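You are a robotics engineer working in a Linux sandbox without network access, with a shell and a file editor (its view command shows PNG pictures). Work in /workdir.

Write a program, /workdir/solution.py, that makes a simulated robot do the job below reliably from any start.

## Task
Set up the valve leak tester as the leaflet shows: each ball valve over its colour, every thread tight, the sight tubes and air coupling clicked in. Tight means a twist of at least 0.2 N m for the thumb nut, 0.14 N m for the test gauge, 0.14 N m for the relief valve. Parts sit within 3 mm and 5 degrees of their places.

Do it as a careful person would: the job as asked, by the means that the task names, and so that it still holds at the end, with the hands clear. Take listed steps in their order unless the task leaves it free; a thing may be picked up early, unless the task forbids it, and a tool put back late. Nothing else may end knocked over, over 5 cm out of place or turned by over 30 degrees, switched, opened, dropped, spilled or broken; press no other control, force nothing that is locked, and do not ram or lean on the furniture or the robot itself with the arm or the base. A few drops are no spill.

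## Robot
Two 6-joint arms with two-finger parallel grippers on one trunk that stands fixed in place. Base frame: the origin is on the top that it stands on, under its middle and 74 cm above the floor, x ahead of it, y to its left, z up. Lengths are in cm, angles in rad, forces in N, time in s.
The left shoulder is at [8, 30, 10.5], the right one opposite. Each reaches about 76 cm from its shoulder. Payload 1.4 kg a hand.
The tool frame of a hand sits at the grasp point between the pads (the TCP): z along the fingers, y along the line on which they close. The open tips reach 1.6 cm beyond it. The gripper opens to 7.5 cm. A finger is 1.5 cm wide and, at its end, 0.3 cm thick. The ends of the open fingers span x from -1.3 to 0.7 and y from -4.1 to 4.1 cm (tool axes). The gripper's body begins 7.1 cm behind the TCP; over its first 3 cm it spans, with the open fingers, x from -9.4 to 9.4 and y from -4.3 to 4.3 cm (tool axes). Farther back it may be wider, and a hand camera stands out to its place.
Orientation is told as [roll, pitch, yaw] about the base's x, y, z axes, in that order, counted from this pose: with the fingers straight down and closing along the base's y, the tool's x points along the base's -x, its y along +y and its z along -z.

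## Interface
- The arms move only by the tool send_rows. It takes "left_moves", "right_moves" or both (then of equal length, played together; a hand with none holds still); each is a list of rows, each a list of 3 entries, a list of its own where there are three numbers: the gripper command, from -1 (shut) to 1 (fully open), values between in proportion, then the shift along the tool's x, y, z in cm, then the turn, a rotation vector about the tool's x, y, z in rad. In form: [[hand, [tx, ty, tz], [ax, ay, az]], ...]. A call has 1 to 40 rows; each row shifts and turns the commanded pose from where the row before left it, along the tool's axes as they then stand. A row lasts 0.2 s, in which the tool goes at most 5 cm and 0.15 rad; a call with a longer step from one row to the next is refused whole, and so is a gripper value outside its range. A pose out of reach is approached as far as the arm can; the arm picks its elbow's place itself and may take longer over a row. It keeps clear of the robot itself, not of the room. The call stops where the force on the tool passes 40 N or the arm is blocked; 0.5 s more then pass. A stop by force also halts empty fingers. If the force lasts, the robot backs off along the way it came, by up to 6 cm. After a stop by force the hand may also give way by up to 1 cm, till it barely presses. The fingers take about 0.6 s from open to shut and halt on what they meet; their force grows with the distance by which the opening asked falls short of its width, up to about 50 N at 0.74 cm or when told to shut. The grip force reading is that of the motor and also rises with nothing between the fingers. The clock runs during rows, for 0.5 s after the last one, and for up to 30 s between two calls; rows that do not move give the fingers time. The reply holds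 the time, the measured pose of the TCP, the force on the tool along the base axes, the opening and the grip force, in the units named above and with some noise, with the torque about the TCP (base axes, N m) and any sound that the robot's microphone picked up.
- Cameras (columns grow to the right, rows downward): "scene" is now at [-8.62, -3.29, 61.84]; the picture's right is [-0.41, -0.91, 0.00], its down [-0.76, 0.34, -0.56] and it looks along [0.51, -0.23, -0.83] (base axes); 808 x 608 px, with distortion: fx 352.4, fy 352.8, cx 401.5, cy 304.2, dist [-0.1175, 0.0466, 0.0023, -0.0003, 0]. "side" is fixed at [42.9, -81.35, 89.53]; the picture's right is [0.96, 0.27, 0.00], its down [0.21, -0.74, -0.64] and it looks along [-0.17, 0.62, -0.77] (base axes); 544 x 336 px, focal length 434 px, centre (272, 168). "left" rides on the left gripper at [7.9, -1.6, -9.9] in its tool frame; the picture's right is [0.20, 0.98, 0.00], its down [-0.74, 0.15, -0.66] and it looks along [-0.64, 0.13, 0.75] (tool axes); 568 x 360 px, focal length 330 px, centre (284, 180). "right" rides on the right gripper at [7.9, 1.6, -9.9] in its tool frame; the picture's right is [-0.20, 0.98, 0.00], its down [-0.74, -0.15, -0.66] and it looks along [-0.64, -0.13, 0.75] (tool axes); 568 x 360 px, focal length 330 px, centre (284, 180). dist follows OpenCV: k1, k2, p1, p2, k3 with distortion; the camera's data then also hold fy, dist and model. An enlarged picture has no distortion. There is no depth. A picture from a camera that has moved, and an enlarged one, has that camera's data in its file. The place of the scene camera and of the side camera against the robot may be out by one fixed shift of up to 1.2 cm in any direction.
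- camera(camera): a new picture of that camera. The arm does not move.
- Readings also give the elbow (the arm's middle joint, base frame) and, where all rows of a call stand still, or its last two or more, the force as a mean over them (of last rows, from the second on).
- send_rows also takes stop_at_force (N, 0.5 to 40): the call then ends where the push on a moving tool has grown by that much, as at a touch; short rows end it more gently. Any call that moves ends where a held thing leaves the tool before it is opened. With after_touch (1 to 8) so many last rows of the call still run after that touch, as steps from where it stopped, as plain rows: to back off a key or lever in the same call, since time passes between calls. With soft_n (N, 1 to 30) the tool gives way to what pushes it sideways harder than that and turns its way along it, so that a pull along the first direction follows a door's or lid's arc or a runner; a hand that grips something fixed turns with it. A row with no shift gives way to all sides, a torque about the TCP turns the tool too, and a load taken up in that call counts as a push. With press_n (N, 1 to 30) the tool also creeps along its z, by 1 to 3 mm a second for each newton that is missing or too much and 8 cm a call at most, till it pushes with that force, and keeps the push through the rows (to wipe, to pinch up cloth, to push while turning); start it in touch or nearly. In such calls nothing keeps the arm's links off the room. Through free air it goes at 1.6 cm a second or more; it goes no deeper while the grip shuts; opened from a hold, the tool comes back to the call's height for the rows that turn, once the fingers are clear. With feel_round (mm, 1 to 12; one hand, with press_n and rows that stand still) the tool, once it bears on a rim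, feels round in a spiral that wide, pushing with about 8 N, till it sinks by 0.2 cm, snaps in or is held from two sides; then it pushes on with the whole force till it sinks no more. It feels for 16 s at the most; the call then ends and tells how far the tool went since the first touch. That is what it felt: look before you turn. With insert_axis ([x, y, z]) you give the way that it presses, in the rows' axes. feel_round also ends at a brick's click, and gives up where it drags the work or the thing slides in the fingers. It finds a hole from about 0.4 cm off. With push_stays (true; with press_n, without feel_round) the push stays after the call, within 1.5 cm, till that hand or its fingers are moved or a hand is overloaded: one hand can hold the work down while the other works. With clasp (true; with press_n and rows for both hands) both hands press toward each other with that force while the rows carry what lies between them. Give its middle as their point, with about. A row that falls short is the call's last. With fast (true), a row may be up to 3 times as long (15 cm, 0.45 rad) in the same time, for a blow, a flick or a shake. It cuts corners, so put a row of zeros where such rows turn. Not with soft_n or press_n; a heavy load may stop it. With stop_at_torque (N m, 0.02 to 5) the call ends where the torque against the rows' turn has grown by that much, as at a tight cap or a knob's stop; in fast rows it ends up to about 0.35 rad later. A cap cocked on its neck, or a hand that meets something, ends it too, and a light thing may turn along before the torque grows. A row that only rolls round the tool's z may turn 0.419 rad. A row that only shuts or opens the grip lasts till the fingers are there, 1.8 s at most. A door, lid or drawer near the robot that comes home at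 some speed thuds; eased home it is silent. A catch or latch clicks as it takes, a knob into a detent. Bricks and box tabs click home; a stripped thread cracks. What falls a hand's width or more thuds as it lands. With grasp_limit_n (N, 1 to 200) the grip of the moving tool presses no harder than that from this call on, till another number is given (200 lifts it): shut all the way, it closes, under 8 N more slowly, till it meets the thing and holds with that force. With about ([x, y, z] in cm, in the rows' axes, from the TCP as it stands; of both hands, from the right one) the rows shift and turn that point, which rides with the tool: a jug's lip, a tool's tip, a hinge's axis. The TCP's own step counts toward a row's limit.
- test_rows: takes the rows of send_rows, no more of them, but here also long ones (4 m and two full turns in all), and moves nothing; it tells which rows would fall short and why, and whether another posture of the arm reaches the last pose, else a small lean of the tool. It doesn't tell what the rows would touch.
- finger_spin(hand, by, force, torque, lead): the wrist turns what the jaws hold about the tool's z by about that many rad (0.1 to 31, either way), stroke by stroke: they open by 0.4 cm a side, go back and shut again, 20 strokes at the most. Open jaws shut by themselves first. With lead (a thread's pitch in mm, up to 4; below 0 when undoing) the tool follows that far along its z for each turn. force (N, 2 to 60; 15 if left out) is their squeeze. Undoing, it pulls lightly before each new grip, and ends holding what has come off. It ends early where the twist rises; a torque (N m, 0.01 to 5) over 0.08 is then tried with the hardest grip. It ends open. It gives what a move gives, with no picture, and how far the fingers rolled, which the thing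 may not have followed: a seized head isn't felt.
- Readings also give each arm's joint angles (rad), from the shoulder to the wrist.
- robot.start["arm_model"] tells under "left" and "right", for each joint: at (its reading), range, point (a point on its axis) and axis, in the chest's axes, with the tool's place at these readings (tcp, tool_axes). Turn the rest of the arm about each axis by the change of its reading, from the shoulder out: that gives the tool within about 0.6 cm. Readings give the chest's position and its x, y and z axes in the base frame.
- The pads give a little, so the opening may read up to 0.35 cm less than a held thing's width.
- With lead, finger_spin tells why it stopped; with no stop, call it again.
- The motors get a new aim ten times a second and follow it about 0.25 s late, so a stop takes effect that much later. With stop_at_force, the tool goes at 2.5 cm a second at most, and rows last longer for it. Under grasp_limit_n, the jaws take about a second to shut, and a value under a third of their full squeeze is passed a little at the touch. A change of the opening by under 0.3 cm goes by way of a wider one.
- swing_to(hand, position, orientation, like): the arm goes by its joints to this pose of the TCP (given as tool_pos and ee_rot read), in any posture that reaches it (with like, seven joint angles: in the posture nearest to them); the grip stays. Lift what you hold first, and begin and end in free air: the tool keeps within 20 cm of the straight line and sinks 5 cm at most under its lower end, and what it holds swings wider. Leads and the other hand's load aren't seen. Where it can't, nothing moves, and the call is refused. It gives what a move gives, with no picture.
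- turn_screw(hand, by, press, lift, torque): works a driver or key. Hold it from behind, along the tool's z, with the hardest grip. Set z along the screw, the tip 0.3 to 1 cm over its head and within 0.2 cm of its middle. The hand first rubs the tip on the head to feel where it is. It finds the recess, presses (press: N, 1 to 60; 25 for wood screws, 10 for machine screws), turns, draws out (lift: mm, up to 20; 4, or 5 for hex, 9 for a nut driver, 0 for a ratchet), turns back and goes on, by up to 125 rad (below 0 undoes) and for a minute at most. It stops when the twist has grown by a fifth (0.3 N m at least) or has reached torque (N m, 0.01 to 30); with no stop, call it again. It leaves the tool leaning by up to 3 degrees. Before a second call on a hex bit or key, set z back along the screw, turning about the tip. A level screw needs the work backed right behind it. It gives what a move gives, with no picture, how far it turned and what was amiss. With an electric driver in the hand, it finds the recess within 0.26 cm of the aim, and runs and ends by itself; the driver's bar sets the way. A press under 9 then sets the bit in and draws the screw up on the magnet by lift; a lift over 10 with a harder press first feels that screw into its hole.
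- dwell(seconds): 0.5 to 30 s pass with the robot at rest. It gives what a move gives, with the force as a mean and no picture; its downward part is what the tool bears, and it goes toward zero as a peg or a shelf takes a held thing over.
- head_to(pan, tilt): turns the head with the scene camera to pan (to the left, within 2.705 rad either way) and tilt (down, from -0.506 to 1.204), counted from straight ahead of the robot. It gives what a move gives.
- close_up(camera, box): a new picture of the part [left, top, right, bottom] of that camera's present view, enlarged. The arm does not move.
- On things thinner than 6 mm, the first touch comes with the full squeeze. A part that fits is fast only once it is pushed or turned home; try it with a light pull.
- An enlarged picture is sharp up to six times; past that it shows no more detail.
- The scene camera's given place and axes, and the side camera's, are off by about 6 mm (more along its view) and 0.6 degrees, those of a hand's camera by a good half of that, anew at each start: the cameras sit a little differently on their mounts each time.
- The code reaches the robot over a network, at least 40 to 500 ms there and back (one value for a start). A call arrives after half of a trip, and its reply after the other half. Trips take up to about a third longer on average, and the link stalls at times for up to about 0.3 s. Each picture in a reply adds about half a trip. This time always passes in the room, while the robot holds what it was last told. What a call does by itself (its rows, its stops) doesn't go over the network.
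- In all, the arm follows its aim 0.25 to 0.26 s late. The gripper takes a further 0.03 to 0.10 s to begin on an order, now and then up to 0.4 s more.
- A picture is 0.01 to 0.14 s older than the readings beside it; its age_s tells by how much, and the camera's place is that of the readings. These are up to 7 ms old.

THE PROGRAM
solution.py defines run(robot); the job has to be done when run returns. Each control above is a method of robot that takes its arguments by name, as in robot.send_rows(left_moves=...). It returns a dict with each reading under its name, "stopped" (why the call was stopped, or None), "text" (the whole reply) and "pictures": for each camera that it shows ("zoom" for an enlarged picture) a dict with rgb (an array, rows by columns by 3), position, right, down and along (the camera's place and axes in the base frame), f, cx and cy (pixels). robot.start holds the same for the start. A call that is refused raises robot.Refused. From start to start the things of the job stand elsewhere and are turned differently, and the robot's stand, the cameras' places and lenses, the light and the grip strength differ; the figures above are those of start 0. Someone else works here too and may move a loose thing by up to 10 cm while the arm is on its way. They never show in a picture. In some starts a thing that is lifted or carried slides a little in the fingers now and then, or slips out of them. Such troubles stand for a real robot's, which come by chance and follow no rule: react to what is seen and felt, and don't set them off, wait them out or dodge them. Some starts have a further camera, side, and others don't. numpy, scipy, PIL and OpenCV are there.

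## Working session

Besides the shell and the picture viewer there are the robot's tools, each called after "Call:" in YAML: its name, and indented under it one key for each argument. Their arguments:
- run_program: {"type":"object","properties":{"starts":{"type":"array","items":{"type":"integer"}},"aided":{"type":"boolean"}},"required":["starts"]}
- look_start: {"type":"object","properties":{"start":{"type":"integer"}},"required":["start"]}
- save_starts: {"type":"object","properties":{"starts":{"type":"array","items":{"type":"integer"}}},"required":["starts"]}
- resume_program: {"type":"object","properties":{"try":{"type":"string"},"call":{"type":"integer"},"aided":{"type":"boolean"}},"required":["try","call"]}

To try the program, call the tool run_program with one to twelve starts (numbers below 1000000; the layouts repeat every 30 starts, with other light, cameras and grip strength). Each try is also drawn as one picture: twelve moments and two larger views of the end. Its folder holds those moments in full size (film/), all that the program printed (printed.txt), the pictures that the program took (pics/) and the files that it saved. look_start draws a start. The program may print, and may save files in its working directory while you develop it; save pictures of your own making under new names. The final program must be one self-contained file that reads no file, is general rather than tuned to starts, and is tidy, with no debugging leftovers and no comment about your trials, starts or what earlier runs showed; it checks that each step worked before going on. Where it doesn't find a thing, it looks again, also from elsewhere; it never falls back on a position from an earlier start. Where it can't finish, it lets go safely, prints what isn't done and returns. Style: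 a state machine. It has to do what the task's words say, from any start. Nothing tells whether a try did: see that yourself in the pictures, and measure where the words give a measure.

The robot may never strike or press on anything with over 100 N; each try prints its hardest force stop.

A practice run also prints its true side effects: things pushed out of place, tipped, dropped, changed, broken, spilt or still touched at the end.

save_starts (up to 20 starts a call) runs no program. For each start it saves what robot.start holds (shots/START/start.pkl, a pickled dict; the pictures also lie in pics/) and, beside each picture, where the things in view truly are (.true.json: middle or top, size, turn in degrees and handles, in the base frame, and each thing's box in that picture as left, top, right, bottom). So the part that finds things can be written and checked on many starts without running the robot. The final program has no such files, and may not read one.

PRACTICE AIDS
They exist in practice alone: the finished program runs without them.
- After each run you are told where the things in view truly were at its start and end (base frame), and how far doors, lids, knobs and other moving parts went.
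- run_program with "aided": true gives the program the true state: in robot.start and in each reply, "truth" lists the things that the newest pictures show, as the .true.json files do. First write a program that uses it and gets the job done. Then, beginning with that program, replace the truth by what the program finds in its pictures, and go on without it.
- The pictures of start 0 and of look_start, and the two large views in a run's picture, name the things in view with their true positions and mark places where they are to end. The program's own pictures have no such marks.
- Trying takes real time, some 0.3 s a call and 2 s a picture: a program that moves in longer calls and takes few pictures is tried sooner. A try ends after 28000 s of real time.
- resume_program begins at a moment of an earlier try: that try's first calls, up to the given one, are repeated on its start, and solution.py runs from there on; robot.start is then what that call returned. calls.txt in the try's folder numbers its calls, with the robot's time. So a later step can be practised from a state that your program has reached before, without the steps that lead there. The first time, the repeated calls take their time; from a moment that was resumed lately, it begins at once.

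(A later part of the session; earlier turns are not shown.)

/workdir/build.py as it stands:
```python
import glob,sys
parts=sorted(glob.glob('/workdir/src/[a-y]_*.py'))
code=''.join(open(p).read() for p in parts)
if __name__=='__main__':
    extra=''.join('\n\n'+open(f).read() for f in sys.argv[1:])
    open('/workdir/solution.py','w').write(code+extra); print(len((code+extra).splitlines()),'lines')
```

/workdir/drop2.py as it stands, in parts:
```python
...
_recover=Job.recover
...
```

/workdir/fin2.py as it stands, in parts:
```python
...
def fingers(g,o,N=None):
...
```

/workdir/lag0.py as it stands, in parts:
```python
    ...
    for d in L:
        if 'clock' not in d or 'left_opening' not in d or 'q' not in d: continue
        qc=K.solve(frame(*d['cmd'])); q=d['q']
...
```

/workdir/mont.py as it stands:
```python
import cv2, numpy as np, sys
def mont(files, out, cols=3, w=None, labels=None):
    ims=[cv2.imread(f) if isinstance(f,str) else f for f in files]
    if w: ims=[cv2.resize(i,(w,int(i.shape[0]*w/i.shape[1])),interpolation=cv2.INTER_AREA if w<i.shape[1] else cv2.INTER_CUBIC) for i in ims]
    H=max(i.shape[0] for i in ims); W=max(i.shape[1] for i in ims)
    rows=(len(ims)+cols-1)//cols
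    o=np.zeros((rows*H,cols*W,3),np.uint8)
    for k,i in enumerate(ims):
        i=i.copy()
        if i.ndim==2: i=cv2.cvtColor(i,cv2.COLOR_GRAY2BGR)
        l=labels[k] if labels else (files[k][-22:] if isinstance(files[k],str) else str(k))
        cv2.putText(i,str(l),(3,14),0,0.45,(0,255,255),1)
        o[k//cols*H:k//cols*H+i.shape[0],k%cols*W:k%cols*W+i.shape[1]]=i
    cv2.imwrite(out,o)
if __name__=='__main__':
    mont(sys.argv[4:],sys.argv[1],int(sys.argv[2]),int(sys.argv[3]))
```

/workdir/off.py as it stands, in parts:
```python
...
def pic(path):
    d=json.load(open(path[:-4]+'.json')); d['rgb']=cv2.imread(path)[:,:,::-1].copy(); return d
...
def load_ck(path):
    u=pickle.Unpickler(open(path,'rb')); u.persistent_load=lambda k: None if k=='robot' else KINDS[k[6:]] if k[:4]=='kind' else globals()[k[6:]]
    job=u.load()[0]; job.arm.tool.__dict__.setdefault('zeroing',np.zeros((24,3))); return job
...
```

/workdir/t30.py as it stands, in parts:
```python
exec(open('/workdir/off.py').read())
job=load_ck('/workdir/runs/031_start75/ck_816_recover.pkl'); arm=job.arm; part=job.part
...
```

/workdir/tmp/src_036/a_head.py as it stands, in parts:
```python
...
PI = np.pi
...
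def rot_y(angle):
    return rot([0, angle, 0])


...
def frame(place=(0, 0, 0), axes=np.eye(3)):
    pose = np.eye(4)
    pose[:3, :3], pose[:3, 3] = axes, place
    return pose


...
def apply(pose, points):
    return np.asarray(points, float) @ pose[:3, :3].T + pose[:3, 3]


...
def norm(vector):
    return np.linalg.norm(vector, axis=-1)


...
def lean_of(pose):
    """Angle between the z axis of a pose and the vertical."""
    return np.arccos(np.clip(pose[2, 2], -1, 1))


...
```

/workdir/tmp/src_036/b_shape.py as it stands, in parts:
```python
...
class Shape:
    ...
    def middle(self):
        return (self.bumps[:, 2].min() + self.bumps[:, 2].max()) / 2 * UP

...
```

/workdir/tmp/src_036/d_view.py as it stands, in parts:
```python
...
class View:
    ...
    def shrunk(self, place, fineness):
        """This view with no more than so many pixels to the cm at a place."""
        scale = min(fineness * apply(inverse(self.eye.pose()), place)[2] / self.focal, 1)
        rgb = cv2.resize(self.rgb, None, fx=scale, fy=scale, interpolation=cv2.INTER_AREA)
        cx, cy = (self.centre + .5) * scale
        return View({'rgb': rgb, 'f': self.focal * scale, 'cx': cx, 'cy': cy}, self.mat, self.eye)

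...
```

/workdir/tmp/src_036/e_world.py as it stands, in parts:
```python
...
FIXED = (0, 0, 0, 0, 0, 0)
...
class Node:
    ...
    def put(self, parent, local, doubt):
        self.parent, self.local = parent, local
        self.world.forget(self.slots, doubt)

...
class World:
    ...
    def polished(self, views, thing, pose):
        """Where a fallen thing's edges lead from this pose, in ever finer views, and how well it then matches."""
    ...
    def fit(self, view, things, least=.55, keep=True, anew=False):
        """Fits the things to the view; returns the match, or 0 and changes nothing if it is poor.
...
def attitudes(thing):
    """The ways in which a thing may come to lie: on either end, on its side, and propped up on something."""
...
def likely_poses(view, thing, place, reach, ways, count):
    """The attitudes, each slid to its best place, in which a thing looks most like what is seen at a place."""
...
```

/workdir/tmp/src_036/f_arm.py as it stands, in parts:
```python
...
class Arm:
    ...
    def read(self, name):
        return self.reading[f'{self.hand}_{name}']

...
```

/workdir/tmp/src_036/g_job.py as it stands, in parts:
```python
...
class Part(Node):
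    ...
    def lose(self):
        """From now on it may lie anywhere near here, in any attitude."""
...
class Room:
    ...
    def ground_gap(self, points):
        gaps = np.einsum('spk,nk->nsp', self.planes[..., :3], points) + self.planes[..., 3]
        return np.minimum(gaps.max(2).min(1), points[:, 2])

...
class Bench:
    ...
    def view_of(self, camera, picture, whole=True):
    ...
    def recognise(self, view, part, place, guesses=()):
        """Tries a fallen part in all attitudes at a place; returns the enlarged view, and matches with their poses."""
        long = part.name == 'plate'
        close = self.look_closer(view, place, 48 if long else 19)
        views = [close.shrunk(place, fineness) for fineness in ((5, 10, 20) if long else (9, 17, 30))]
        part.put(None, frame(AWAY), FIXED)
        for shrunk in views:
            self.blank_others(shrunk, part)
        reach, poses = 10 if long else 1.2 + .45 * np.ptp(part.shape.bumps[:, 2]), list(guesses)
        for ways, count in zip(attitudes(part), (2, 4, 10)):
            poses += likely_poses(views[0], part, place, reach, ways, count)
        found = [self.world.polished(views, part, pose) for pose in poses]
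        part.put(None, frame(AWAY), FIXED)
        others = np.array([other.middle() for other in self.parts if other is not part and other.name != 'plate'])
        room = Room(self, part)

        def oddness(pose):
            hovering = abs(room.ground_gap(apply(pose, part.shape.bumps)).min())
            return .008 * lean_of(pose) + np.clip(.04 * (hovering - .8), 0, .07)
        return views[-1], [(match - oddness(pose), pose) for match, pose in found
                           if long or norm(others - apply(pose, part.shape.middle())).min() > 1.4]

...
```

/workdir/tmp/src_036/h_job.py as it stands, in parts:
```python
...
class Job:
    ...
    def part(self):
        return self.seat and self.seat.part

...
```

```bash
cd /workdir/runs/036_start92; python3 ../../mont.py /workdir/tmp/m.png 4 460 pics/320_left.png pics/321_zoom.png pics/323_left.png pics/324_zoom.png pics/327_left.png pics/328_zoom.png pics/330_left.png pics/331_zoom.png; ls pics | tr '\n' ' '; sed -n '318,335p' calls.txt | cut -c1-120
```

```text
000_left.json 000_left.png 000_right.json 000_right.png 000_scene.json 000_scene.png 000_side.json 000_side.png 001_scene.json 001_scene.png 002_zoom.json 002_zoom.png 003_zoom.json 003_zoom.png 005_zoom.json 005_zoom.png 006_zoom.json 006_zoom.png 011_scene.json 011_scene.png 012_zoom.json 012_zoom.png 013_zoom.json 013_zoom.png 016_left.json 016_left.png 022_left.json 022_left.png 028_left.json 028_left.png 029_left.json 029_left.png 030_scene.json 030_scene.png 033_left.json 033_left.png 034_scene.json 034_scene.png 036_left.json 036_left.png 039_left.json 039_left.png 044_left.json 044_left.png 054_left.json 054_left.png 055_zoom.json 055_zoom.png 058_left.json 058_left.png 059_zoom.json 059_zoom.png 062_left.json 062_left.png 063_zoom.json 063_zoom.png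 069_left.json 069_left.png 071_left.json 071_left.png 077_left.json 077_left.png 080_left.json 080_left.png 082_left.json 082_left.png 089_left.json 089_left.png 092_left.json 092_left.png 094_left.json 094_left.png 097_left.json 097_left.png 100_left.json 100_left.png 102_left.json 102_left.png 110_left.json 110_left.png 112_left.json 112_left.png 115_left.json 115_left.png 119_left.json 119_left.png 122_left.json 122_left.png 124_left.json 124_left.png 134_left.json 134_left.png 136_left.json 136_left.png 139_left.json 139_left.png 142_left.json 142_left.png 144_left.json 144_left.png 147_left.json 147_left.png 153_left.json 153_left.png 156_left.json 156_left.png 158_left.json 158_left.png 162_left.json 162_left.png 165_left.json 165_left.png 167_left.json 167_left.png 174_left.json 174_left.png 177_left.json 177_left.png 179_left.json 179_left.png 182_left.json 182_left.png 184_left.json 184_left.png 187_left.json 187_left.png 193_left.json 193_left.png 196_left.json 196_left.png 198_left.json 198_left.png 201_left.json 201_left.png 203_left.json 203_left.png 205_left.json 205_left.png 209_left.json 209_left.png 211_left.json 211_left.png 213_left.json 213_left.png 215_left.json 215_left.png 217_left.json 217_left.png 222_left.json 222_left.png 226_left.json 226_left.png 228_left.json 228_left.png 233_left.json 233_left.png 235_left.json 235_left.png 237_left.json 237_left.png 241_left.json 241_left.png 248_left.json 248_left.png 250_left.json 250_left.png 252_left.json 252_left.png 258_left.json 258_left.png 264_left.json 264_left.png 269_left.json 269_left.png 275_left.json 275_left.png 281_left.json 281_left.png 286_left.json 286_left.png 292_left.json 292_left.png 298_left.json 298_left.png 303_left.json 303_left.png 306_left.json 306_left.png 308_left.json 308_left.png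 313_left.json 313_left.png 320_left.json 320_left.png 321_zoom.json 321_zoom.png 323_left.json 323_left.png 324_zoom.json 324_zoom.png 327_left.json 327_left.png 328_zoom.json 328_zoom.png 330_left.json 330_left.png 331_zoom.json 331_zoom.png 335_left.json 335_left.png 337_left.json 337_left.png 340_left.json 340_left.png 343_left.json 343_left.png 345_left.json 345_left.png 351_left.json 351_left.png 356_left.json 356_left.png 358_left.json 358_left.png 360_left.json 360_left.png 362_left.json 362_left.png 363_scene.json 363_scene.png 364_zoom.json 364_zoom.png 366_left.json 366_left.png 367_zoom.json 367_zoom.png 369_left.json 369_left.png 370_zoom.json 370_zoom.png 372_left.json 372_left.png 373_zoom.json 373_zoom.png 375_left.json 375_left.png 376_zoom.json 376_zoom.png 379_left.json 379_left.png 380_zoom.json 380_zoom.png 384_left.json 384_left.png 386_left.json 386_left.png 389_left.json 389_left.png 391_left.json 391_left.png 393_left.json 393_left.png 400_left.json 400_left.png 402_left.json 402_left.png 407_left.json 407_left.png 409_left.json 409_left.png 413_left.json 413_left.png 419_left.json 419_left.png 421_left.json 421_left.png 425_left.json 425_left.png 430_left.json 430_left.png 432_left.json 432_left.png 437_left.json 437_left.png 442_left.json 442_left.png 444_left.json 444_left.png 448_left.json 448_left.png 453_left.json 453_left.png 455_left.json 455_left.png 460_left.json 460_left.png 465_left.json 465_left.png 467_left.json 467_left.png 471_left.json 471_left.png 476_left.json 476_left.png 478_left.json 478_left.png 483_left.json 483_left.png 488_left.json 488_left.png 490_left.json 490_left.png 494_left.json 494_left.png 499_left.json 499_left.png 501_left.json 501_left.png 506_left.json 506_left.png 511_left.json 511_left.png 513_left.json 513_left.png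 517_left.json 517_left.png 522_left.json 522_left.png 524_left.json 524_left.png 528_left.json 528_left.png 318 653.0 s camera
319 653.9 s close_up
320 660.5 s send_rows
321 660.7 s camera
322 661.5 s close_up
323 667.6 s send_rows
324 667.8 s camera
325 668.5 s close_up
326 674.2 s send_rows
327 674.4 s camera
328 675.1 s close_up
329 681.5 s send_rows
330 681.7 s camera
331 682.4 s close_up
332 691.5 s send_rows
333 691.8 s camera
334 692.4 s close_up
335 698.7 s send_rows
```

View /workdir/tmp/m.png

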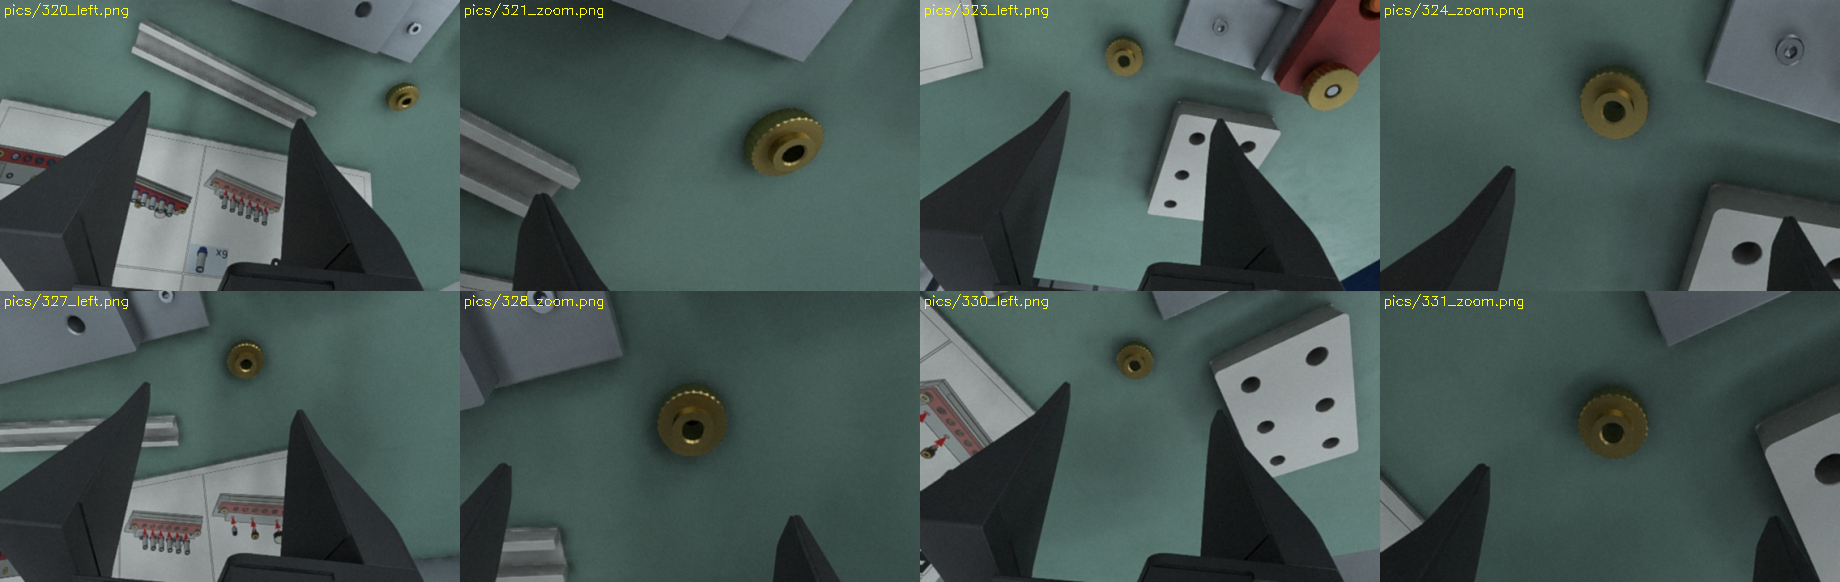

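```bash
cd /workdir; cat > t32.py <<'E'
exec(open('/workdir/off.py').read())
R='/workdir/runs/036_start92/'
for a,ck,xy in [(a,271,(38,51.6)) for a in (323,327,330)]+[(a,306,(16.4,22.3)) for a in (366,369,372,375,379)]:
    b=a+1
    job=load_ck(R+f'ck_{ck}_recover.pkl'); STATE['job']=job; bench=job.bench; part=job.part; part.lose()
    pa=pic(R+f'pics/{a}_left.png'); pz=pic(R+f'pics/{b}_zoom.png')
    job.arm.reading['left_opening']=7.5
    for side,f in job.arm.fingers.items(): f.put(job.arm.tool,frame([0,side*3.75,0]),FIXED)
    view=bench.view_of('left',pa); bench.fit(view,bench.manifold)
    close=bench.view_of('left',pz,whole=False)
    bench.look_closer=lambda *a: close
    for z in (.1,.8):
        place=np.array([*xy,z])
        _,found=bench.recognise(view,part,place)
        print(a,z,[(round(float(m),2),round(float(np.degrees(lean_of(p)))),np.round(apply(p,part.shape.middle()),1).tolist()) for m,p in sorted(found,key=lambda p:-p[0])[:3]])
    views=[close.shrunk(place,f) for f in (9,17,30)]
    for ax,nm in ((np.eye(3),'up'),(rot_y(PI),'inv')):
        o=[]
        for z in (-.3,.3,.8,1.3,2):
            place=np.array([*xy,z+.3])
            p=likely_poses(views[0],part,place,2,[ax],1)[0]
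            m,p=job.world.polished(views,part,p); o.append((round(float(m),2),round(float(np.degrees(lean_of(p)))),round(float(apply(p,part.shape.middle())[2]),1)))
        print('   ',nm,o)
E
python3 t32.py
```

```text
323 0.1 [(0.69, 8, [38.0, 51.7, -0.0]), (0.68, 19, [38.0, 52.0, -0.6]), (0.66, 7, [38.0, 51.7, -0.0])]
323 0.8 [(0.68, 8, [38.1, 51.7, -0.0]), (0.68, 8, [38.0, 51.7, 0.0]), (0.67, 9, [38.0, 51.6, 0.1])]
    up [(0.66, 17, -0.7), (0.68, 8, 0.0), (0.66, 8, 0.0), (0.68, 8, 0.1), (0.67, 9, 0.1)]
    inv [(0.67, 178, 0.4), (0.67, 178, 0.4), (0.68, 178, 0.4), (0.67, 178, 0.4), (0.67, 178, 0.5)]
327 0.1 [(0.63, 8, [38.0, 51.6, 0.2]), (0.63, 10, [38.1, 51.6, 0.1]), (0.63, 6, [38.1, 51.6, 0.1])]
327 0.8 [(0.64, 9, [38.1, 51.6, 0.1]), (0.63, 9, [38.1, 51.6, 0.2]), (0.61, 17, [38.5, 51.5, -0.5])]
    up [(0.62, 17, -0.5), (0.64, 8, 0.1), (0.64, 9, 0.1), (0.64, 9, 0.2), (0.64, 10, 0.2)]
    inv [(0.63, 179, 0.7), (0.64, 179, 0.7), (0.64, 179, 0.7), (0.64, 179, 0.7), (0.64, 179, 0.7)]
330 0.1 [(0.67, 18, [38.1, 52.1, -0.7]), (0.66, 18, [38.1, 52.1, -0.7]), (0.66, 10, [37.9, 51.7, -0.0])]
330 0.8 [(0.67, 9, [37.9, 51.7, -0.0]), (0.67, 18, [38.1, 52.0, -0.5]), (0.65, 9, [37.9, 51.7, 0.0])]
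    up [(0.66, 8, 0.0), (0.66, 8, 0.0), (0.65, 9, 0.0), (0.64, 9, 0.1), (0.62, 9, 0.1)]
    inv [(0.67, 178, 0.4), (0.67, 178, 0.4), (0.68, 178, 0.4), (0.67, 178, 0.4), (0.67, 178, 0.4)]
366 0.1 [(0.69, 9, [16.4, 22.4, 0.1]), (0.66, 6, [16.4, 22.4, 0.1]), (0.66, 9, [16.4, 22.4, 0.2])]
366 0.8 [(0.69, 9, [16.4, 22.4, 0.2]), (0.67, 7, [16.4, 22.4, 0.1]), (0.66, 9, [16.4, 22.4, 0.2])]
    up [(0.67, 6, 0.1), (0.67, 7, 0.1), (0.67, 8, 0.1), (0.67, 8, 0.2), (0.68, 8, 0.2)]
    inv [(0.74, 179, 0.6), (0.74, 179, 0.6), (0.74, 179, 0.6), (0.74, 179, 0.6), (0.74, 179, 0.6)]
369 0.1 [(0.72, 2, [16.3, 22.2, 0.1]), (0.72, 178, [16.3, 22.2, 0.7]), (0.7, 2, [16.3, 22.2, 0.1])]
369 0.8 [(0.7, 178, [16.3, 22.2, 0.7]), (0.7, 178, [16.3, 22.2, 0.7]), (0.68, 36, [16.4, 22.0, 0.1])]
    up [(0.55, 15, -1.3), (0.7, 2, 0.1), (0.69, 2, 0.1), (0.7, 2, 0.1), (0.7, 2, 0.1)]
    inv [(0.72, 178, 0.7), (0.72, 178, 0.7), (0.72, 178, 0.7), (0.72, 178, 0.7), (0.72, 178, 0.7)]
372 0.1 [(0.67, 9, [16.4, 22.3, 0.2]), (0.66, 8, [16.4, 22.4, 0.2]), (0.66, 7, [16.4, 22.4, 0.2])]
372 0.8 [(0.7, 179, [16.5, 22.3, 0.6]), (0.67, 7, [16.4, 22.4, 0.2]), (0.67, 9, [16.4, 22.4, 0.2])]
    up [(0.59, 19, -0.4), (0.66, 7, 0.2), (0.66, 8, 0.2), (0.68, 8, 0.2), (0.67, 8, 0.2)]
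    inv [(0.73, 179, 0.6), (0.72, 179, 0.6), (0.73, 179, 0.6), (0.73, 179, 0.6), (0.72, 179, 0.6)]
375 0.1 [(0.75, 178, [16.3, 22.3, 0.8]), (0.75, 178, [16.2, 22.3, 0.7]), (0.71, 38, [16.1, 22.0, -0.0])]
375 0.8 [(0.74, 178, [16.2, 22.3, 0.7]), (0.73, 2, [16.2, 22.3, 0.1]), (0.7, 38, [16.1, 22.0, -0.0])]
    up [(0.56, 18, -1.0), (0.74, 2, 0.1), (0.73, 2, 0.1), (0.73, 2, 0.1), (0.73, 2, 0.1)]
    inv [(0.76, 178, 0.7), (0.76, 178, 0.7), (0.76, 178, 0.7), (0.76, 178, 0.7), (0.76, 178, 0.8)]
379 0.1 [(0.7, 1, [16.3, 22.4, 0.1]), (0.69, 1, [16.2, 22.5, 0.1]), (0.67, 36, [16.2, 22.4, 0.4])]
379 0.8 [(0.68, 1, [16.2, 22.5, 0.0]), (0.67, 34, [16.2, 22.4, 0.4]), (0.67, 1, [16.2, 22.5, 0.0])]
    up [(0.68, 2, 0.0), (0.68, 2, 0.0), (0.68, 1, 0.1), (0.68, 1, 0.1), (0.67, 1, 0.1)]
    inv [(0.63, 178, 0.6), (0.63, 178, 0.6), (0.63, 178, 0.6), (0.64, 178, 0.6), (0.63, 178, 0.6)]
```

```bash
cd /workdir; python3 - <<'E'
import re
p='src/g_job.py'; s=open(p).read()
s=s.replace("zip(attitudes(part), (2, 4, 10))","zip(attitudes(part), (4, 4, 10))")
old="""            hovering = abs(room.ground_gap(apply(pose, part.shape.bumps)).min())
            return .008 * lean_of(pose) + np.clip(.04 * (hovering - .8), 0, .07)
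"""
new="""            gap = room.ground_gap(apply(pose, part.shape.bumps)).min()
            if part.name == 'nut':
                return np.clip(.1 * (abs(gap) - .35), 0, .07)
            return .008 * lean_of(pose) + np.clip(.04 * (abs(gap) - .8), 0, .07)
"""
assert old in s; s=s.replace(old,new); open(p,'w').write(s)
E
python3 t32.py | grep -v "^    "; grep -n "RECOGNISE nut" runs/036_start96/log.txt runs/036_start10/log.txt runs/027_start44/log.txt runs/026_start6/log.txt| cut -c1-220; ls runs/036_start96/ck* runs/036_start10/ck*; ls runs/036_start96/pics runs/036_start10/pics | grep "zoom.png" | tr '\n' ' '
```

```text
323 0.1 [(0.7, 178, [38.0, 51.7, 0.5]), (0.68, 178, [38.0, 51.7, 0.5]), (0.64, 8, [38.0, 51.7, -0.0])]
323 0.8 [(0.67, 178, [38.0, 51.7, 0.4]), (0.67, 178, [38.0, 51.7, 0.5]), (0.63, 8, [38.0, 51.7, 0.0])]
327 0.1 [(0.63, 179, [38.1, 51.6, 0.7]), (0.63, 179, [38.1, 51.6, 0.7]), (0.61, 8, [38.0, 51.6, 0.2])]
327 0.8 [(0.64, 179, [38.1, 51.6, 0.7]), (0.64, 179, [38.1, 51.6, 0.7]), (0.61, 9, [38.1, 51.6, 0.1])]
330 0.1 [(0.66, 178, [37.9, 51.8, 0.4]), (0.64, 18, [38.1, 52.1, -0.7]), (0.62, 18, [38.1, 52.1, -0.7])]
330 0.8 [(0.67, 178, [37.9, 51.8, 0.4]), (0.67, 178, [37.9, 51.8, 0.4]), (0.63, 18, [38.1, 52.0, -0.5])]
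366 0.1 [(0.73, 179, [16.4, 22.5, 0.6]), (0.73, 179, [16.5, 22.5, 0.6]), (0.65, 9, [16.4, 22.4, 0.1])]
366 0.8 [(0.75, 179, [16.4, 22.5, 0.6]), (0.74, 179, [16.5, 22.5, 0.6]), (0.66, 9, [16.4, 22.4, 0.2])]
369 0.1 [(0.74, 178, [16.3, 22.2, 0.7]), (0.74, 178, [16.3, 22.2, 0.7]), (0.69, 2, [16.3, 22.2, 0.1])]
369 0.8 [(0.72, 178, [16.3, 22.2, 0.7]), (0.72, 178, [16.3, 22.2, 0.7]), (0.72, 178, [16.3, 22.2, 0.7])]
372 0.1 [(0.72, 179, [16.5, 22.3, 0.6]), (0.71, 179, [16.5, 22.3, 0.7]), (0.64, 9, [16.4, 22.3, 0.2])]
372 0.8 [(0.73, 179, [16.5, 22.3, 0.6]), (0.71, 179, [16.5, 22.3, 0.7]), (0.65, 9, [16.4, 22.4, 0.2])]
375 0.1 [(0.78, 178, [16.3, 22.3, 0.8]), (0.77, 178, [16.2, 22.3, 0.7]), (0.77, 178, [16.3, 22.3, 0.8])]
375 0.8 [(0.76, 178, [16.2, 22.3, 0.8]), (0.76, 178, [16.2, 22.3, 0.7]), (0.71, 2, [16.2, 22.3, 0.1])]
379 0.1 [(0.68, 1, [16.3, 22.4, 0.1]), (0.66, 178, [16.3, 22.4, 0.7]), (0.66, 0, [16.3, 22.4, 0.1])]
379 0.8 [(0.65, 34, [16.2, 22.4, 0.4]), (0.64, 1, [16.2, 22.5, 0.0]), (0.63, 178, [16.2, 22.5, 0.6])]
runs/036_start96/log.txt:459:[178 301] RECOGNISE nut [18.9  2.2  1. ] [(0.9, 2, [19.1, 2.4, 0.6]), (0.9, 2, [19.0, 2.4, 0.6]), (0.9, 2, [19.1, 2.4, 0.5]), (0.9, 2, [19.1, 2.4, 0.5])] 2s
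runs/036_start96/log.txt:464:[181 309] RECOGNISE nut [19.1  2.4  0.6] [(0.81, 4, [18.9, 2.2, 0.6]), (0.8, 5, [18.9, 2.3, 0.6]), (0.79, 5, [18.9, 2.3, 0.6]), (0.78, 4, [18.9, 2.2, 0.6])] 2s
runs/036_start96/log.txt:468:[184 317] RECOGNISE nut [18.9  2.3  0.5] [(0.84, 3, [19.1, 2.2, 0.6]), (0.84, 3, [19.1, 2.2, 0.6]), (0.82, 3, [19.1, 2.2, 0.6]), (0.82, 3, [19.1, 2.2, 0.6])] 3s
runs/027_start44/log.txt:567:[232 524] RECOGNISE nut [30.6 60.1  1. ] [(0.86, 2, [30.7, 60.2, 0.5]), (0.86, 1, [30.7, 60.1, 0.6]), (0.86, 2, [30.7, 60.2, 0.5]), (0.86, 2, [30.7, 60.2, 0.5])] 1s
runs/027_start44/log.txt:572:[235 531] RECOGNISE nut [30.7 60.2  0.5] [(0.77, 4, [30.4, 60.0, 0.4]), (0.76, 3, [30.4, 60.0, 0.4]), (0.76, 4, [30.5, 60.0, 0.5]), (0.75, 4, [30.4, 60.0, 0.4])] 2s
runs/027_start44/log.txt:576:[238 540] RECOGNISE nut [30.4 60.   0.4] [(0.81, 4, [30.7, 60.0, 0.5]), (0.8, 4, [30.7, 60.0, 0.5]), (0.8, 3, [30.7, 60.0, 0.5]), (0.79, 4, [30.7, 60.0, 0.5])] 2s
runs/027_start44/log.txt:580:[241 548] RECOGNISE nut [30.7 60.   0.5] [(0.85, 3, [30.7, 60.1, 0.4]), (0.84, 2, [30.7, 60.1, 0.4]), (0.84, 2, [30.7, 60.1, 0.5]), (0.84, 2, [30.6, 60.1, 0.5])] 2s
runs/026_start6/log.txt:590:[251 430] RECOGNISE nut [18.2 -1.3  1. ] [(0.71, 69, [18.3, -0.2, 0.8]), (0.66, 179, [18.2, -0.4, 1.1]), (0.66, 179, [18.2, -0.5, 1.2]), (0.66, 178, [18.2, -0.4, 1.1])] 1s
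runs/026_start6/log.txt:595:[254 436] RECOGNISE nut [18.3 -0.2  0.8] [(0.69, 5, [18.0, -0.5, 0.6]), (0.63, 26, [17.9, -0.0, -0.1]), (0.62, 24, [17.9, -0.1, 0.1]), (0.62, 19, [17.8, -0.2, 0.1])] 2s
runs/026_start6/log.txt:599:[257 444] RECOGNISE nut [18.  -0.5  0.6] [(0.8, 3, [18.1, -0.6, 0.7]), (0.79, 2, [18.1, -0.6, 0.7]), (0.79, 3, [18.1, -0.6, 0.7]), (0.79, 3, [18.1, -0.6, 0.7])] 2s
runs/036_start96/ck_133_place.pkl
runs/036_start96/ck_160_place.pkl
runs/036_start96/ck_171_recover.pkl
runs/036_start96/ck_389_place.pkl
runs/036_start96/ck_530_place.pkl
runs/036_start96/ck_588_recover.pkl
002_zoom.png 003_zoom.png 004_zoom.png 006_zoom.png 007_zoom.png 009_zoom.png 010_zoom.png 028_zoom.png 209_zoom.png 212_zoom.png 216_zoom.png 650_zoom.png 652_zoom.png 655_zoom.png 658_zoom.png 661_zoom.png 683_zoom.png 686_zoom.png 707_zoom.png 710_zoom.png 812_zoom.png grep: runs/036_start10/log.txt: No such file or directory
ls: cannot access 'runs/036_start10/ck*': No such file or directory
ls: cannot access 'runs/036_start10/pics': No such file or directory
```

```bash
cd /workdir; grep -l "RECOGNISE nut" runs/036_start10?/log.txt; grep -h "RECOGNISE nut" runs/036_start10?/log.txt | cut -c1-120; cat > t33.py <<'E'
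exec(open('/workdir/off.py').read())
import sys
def test(R,ck,xy,hand,zs):
  for z in zs:
    job=load_ck(R+f'ck_{ck}_recover.pkl'); STATE['job']=job; bench=job.bench; part=job.part; part.lose()
    pa=pic(R+f'pics/{z-1:03d}_{hand}.png'); pz=pic(R+f'pics/{z:03d}_zoom.png')
    for side,f in job.arm.fingers.items(): f.put(job.arm.tool,frame([0,side*3.75,0]),FIXED)
    view=bench.view_of(hand,pa); bench.fit(view,bench.manifold)
    close=bench.view_of(hand,pz,whole=False)
    bench.look_closer=lambda *a: close
    _,found=bench.recognise(view,part,np.array([*xy,.6]))
    f=sorted(found,key=lambda p:-p[0]); sel=[f[0],next(x for x in f if not norm(x[1][:3,2]-f[0][1][:3,2])<.5)]
    print(z,[(round(float(m),2),round(float(np.degrees(lean_of(p)))),np.round(apply(p,part.shape.middle()),1).tolist()) for m,p in sel])
test('/workdir/runs/036_start96/',171,(19,2.3),'right',(209,212,216))
E
python3 t33.py
```

```text
runs/036_start107/log.txt
runs/036_start109/log.txt
[257 542] RECOGNISE nut [36.7 44.9  1. ] [(0.88, 2, [36.6, 44.9, 0.4]), (0.88, 3, [36.7, 44.9, 0.3]), (0.87, 3, [36.7, 4
[260 551] RECOGNISE nut [36.6 44.9  0.4] [(0.78, 3, [36.3, 44.8, 0.4]), (0.78, 4, [36.4, 44.8, 0.4]), (0.78, 4, [36.4, 4
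[263 561] RECOGNISE nut [36.3 44.8  0.4] [(0.78, 5, [36.6, 44.6, 0.4]), (0.78, 24, [36.9, 44.1, -0.5]), (0.77, 26, [36.8
[192 352] RECOGNISE nut [13.3 52.4  1. ] [(0.69, 166, [13.2, 52.7, 0.4]), (0.64, 21, [13.4, 53.3, -0.6]), (0.63, 21, [13
[195 359] RECOGNISE nut [13.2 52.7  0.4] [(0.8, 178, [13.2, 52.6, 0.8]), (0.79, 178, [13.2, 52.6, 0.8]), (0.79, 178, [13
[198 368] RECOGNISE nut [13.2 52.6  0.8] [(0.74, 178, [13.3, 52.6, 0.8]), (0.73, 178, [13.3, 52.6, 0.8]), (0.65, 9, [13.
[212 399] RECOGNISE nut [13.1 52.6  1. ] [(0.74, 179, [13.3, 52.5, 0.8]), (0.74, 9, [13.3, 52.6, 0.1]), (0.73, 9, [13.3,
[215 408] RECOGNISE nut [13.3 52.5  0.8] [(0.79, 178, [13.2, 52.6, 0.8]), (0.78, 178, [13.2, 52.6, 0.8]), (0.73, 20, [12
[218 417] RECOGNISE nut [13.2 52.6  0.8] [(0.75, 179, [13.3, 52.6, 0.8]), (0.74, 179, [13.3, 52.6, 0.8]), (0.69, 10, [13
[241 467] RECOGNISE nut [17.2 68.5  1.4] [(0.74, 89, [16.8, 68.1, 1.5]), (0.74, 88, [16.8, 68.1, 1.5]), (0.73, 91, [17.2
[244 476] RECOGNISE nut [16.8 68.1  1.5] [(0.79, 88, [17.2, 67.6, 1.6]), (0.78, 88, [17.2, 67.6, 1.6]), (0.77, 88, [17.2
[247 483] RECOGNISE nut [17.  67.8  3.5] [(0.73, 92, [17.3, 67.8, 1.5]), (0.73, 92, [17.3, 67.8, 1.5]), (0.69, 89, [16.8
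209 [(0.9, 2, [19.0, 2.4, 0.6]), (0.64, 82, [19.1, 2.5, 0.9])]
212 [(0.81, 4, [18.9, 2.2, 0.6]), (0.47, 77, [18.6, 2.7, 0.6])]
216 [(0.84, 3, [19.1, 2.2, 0.6]), (0.52, 33, [19.7, 2.4, 0.1])]
```

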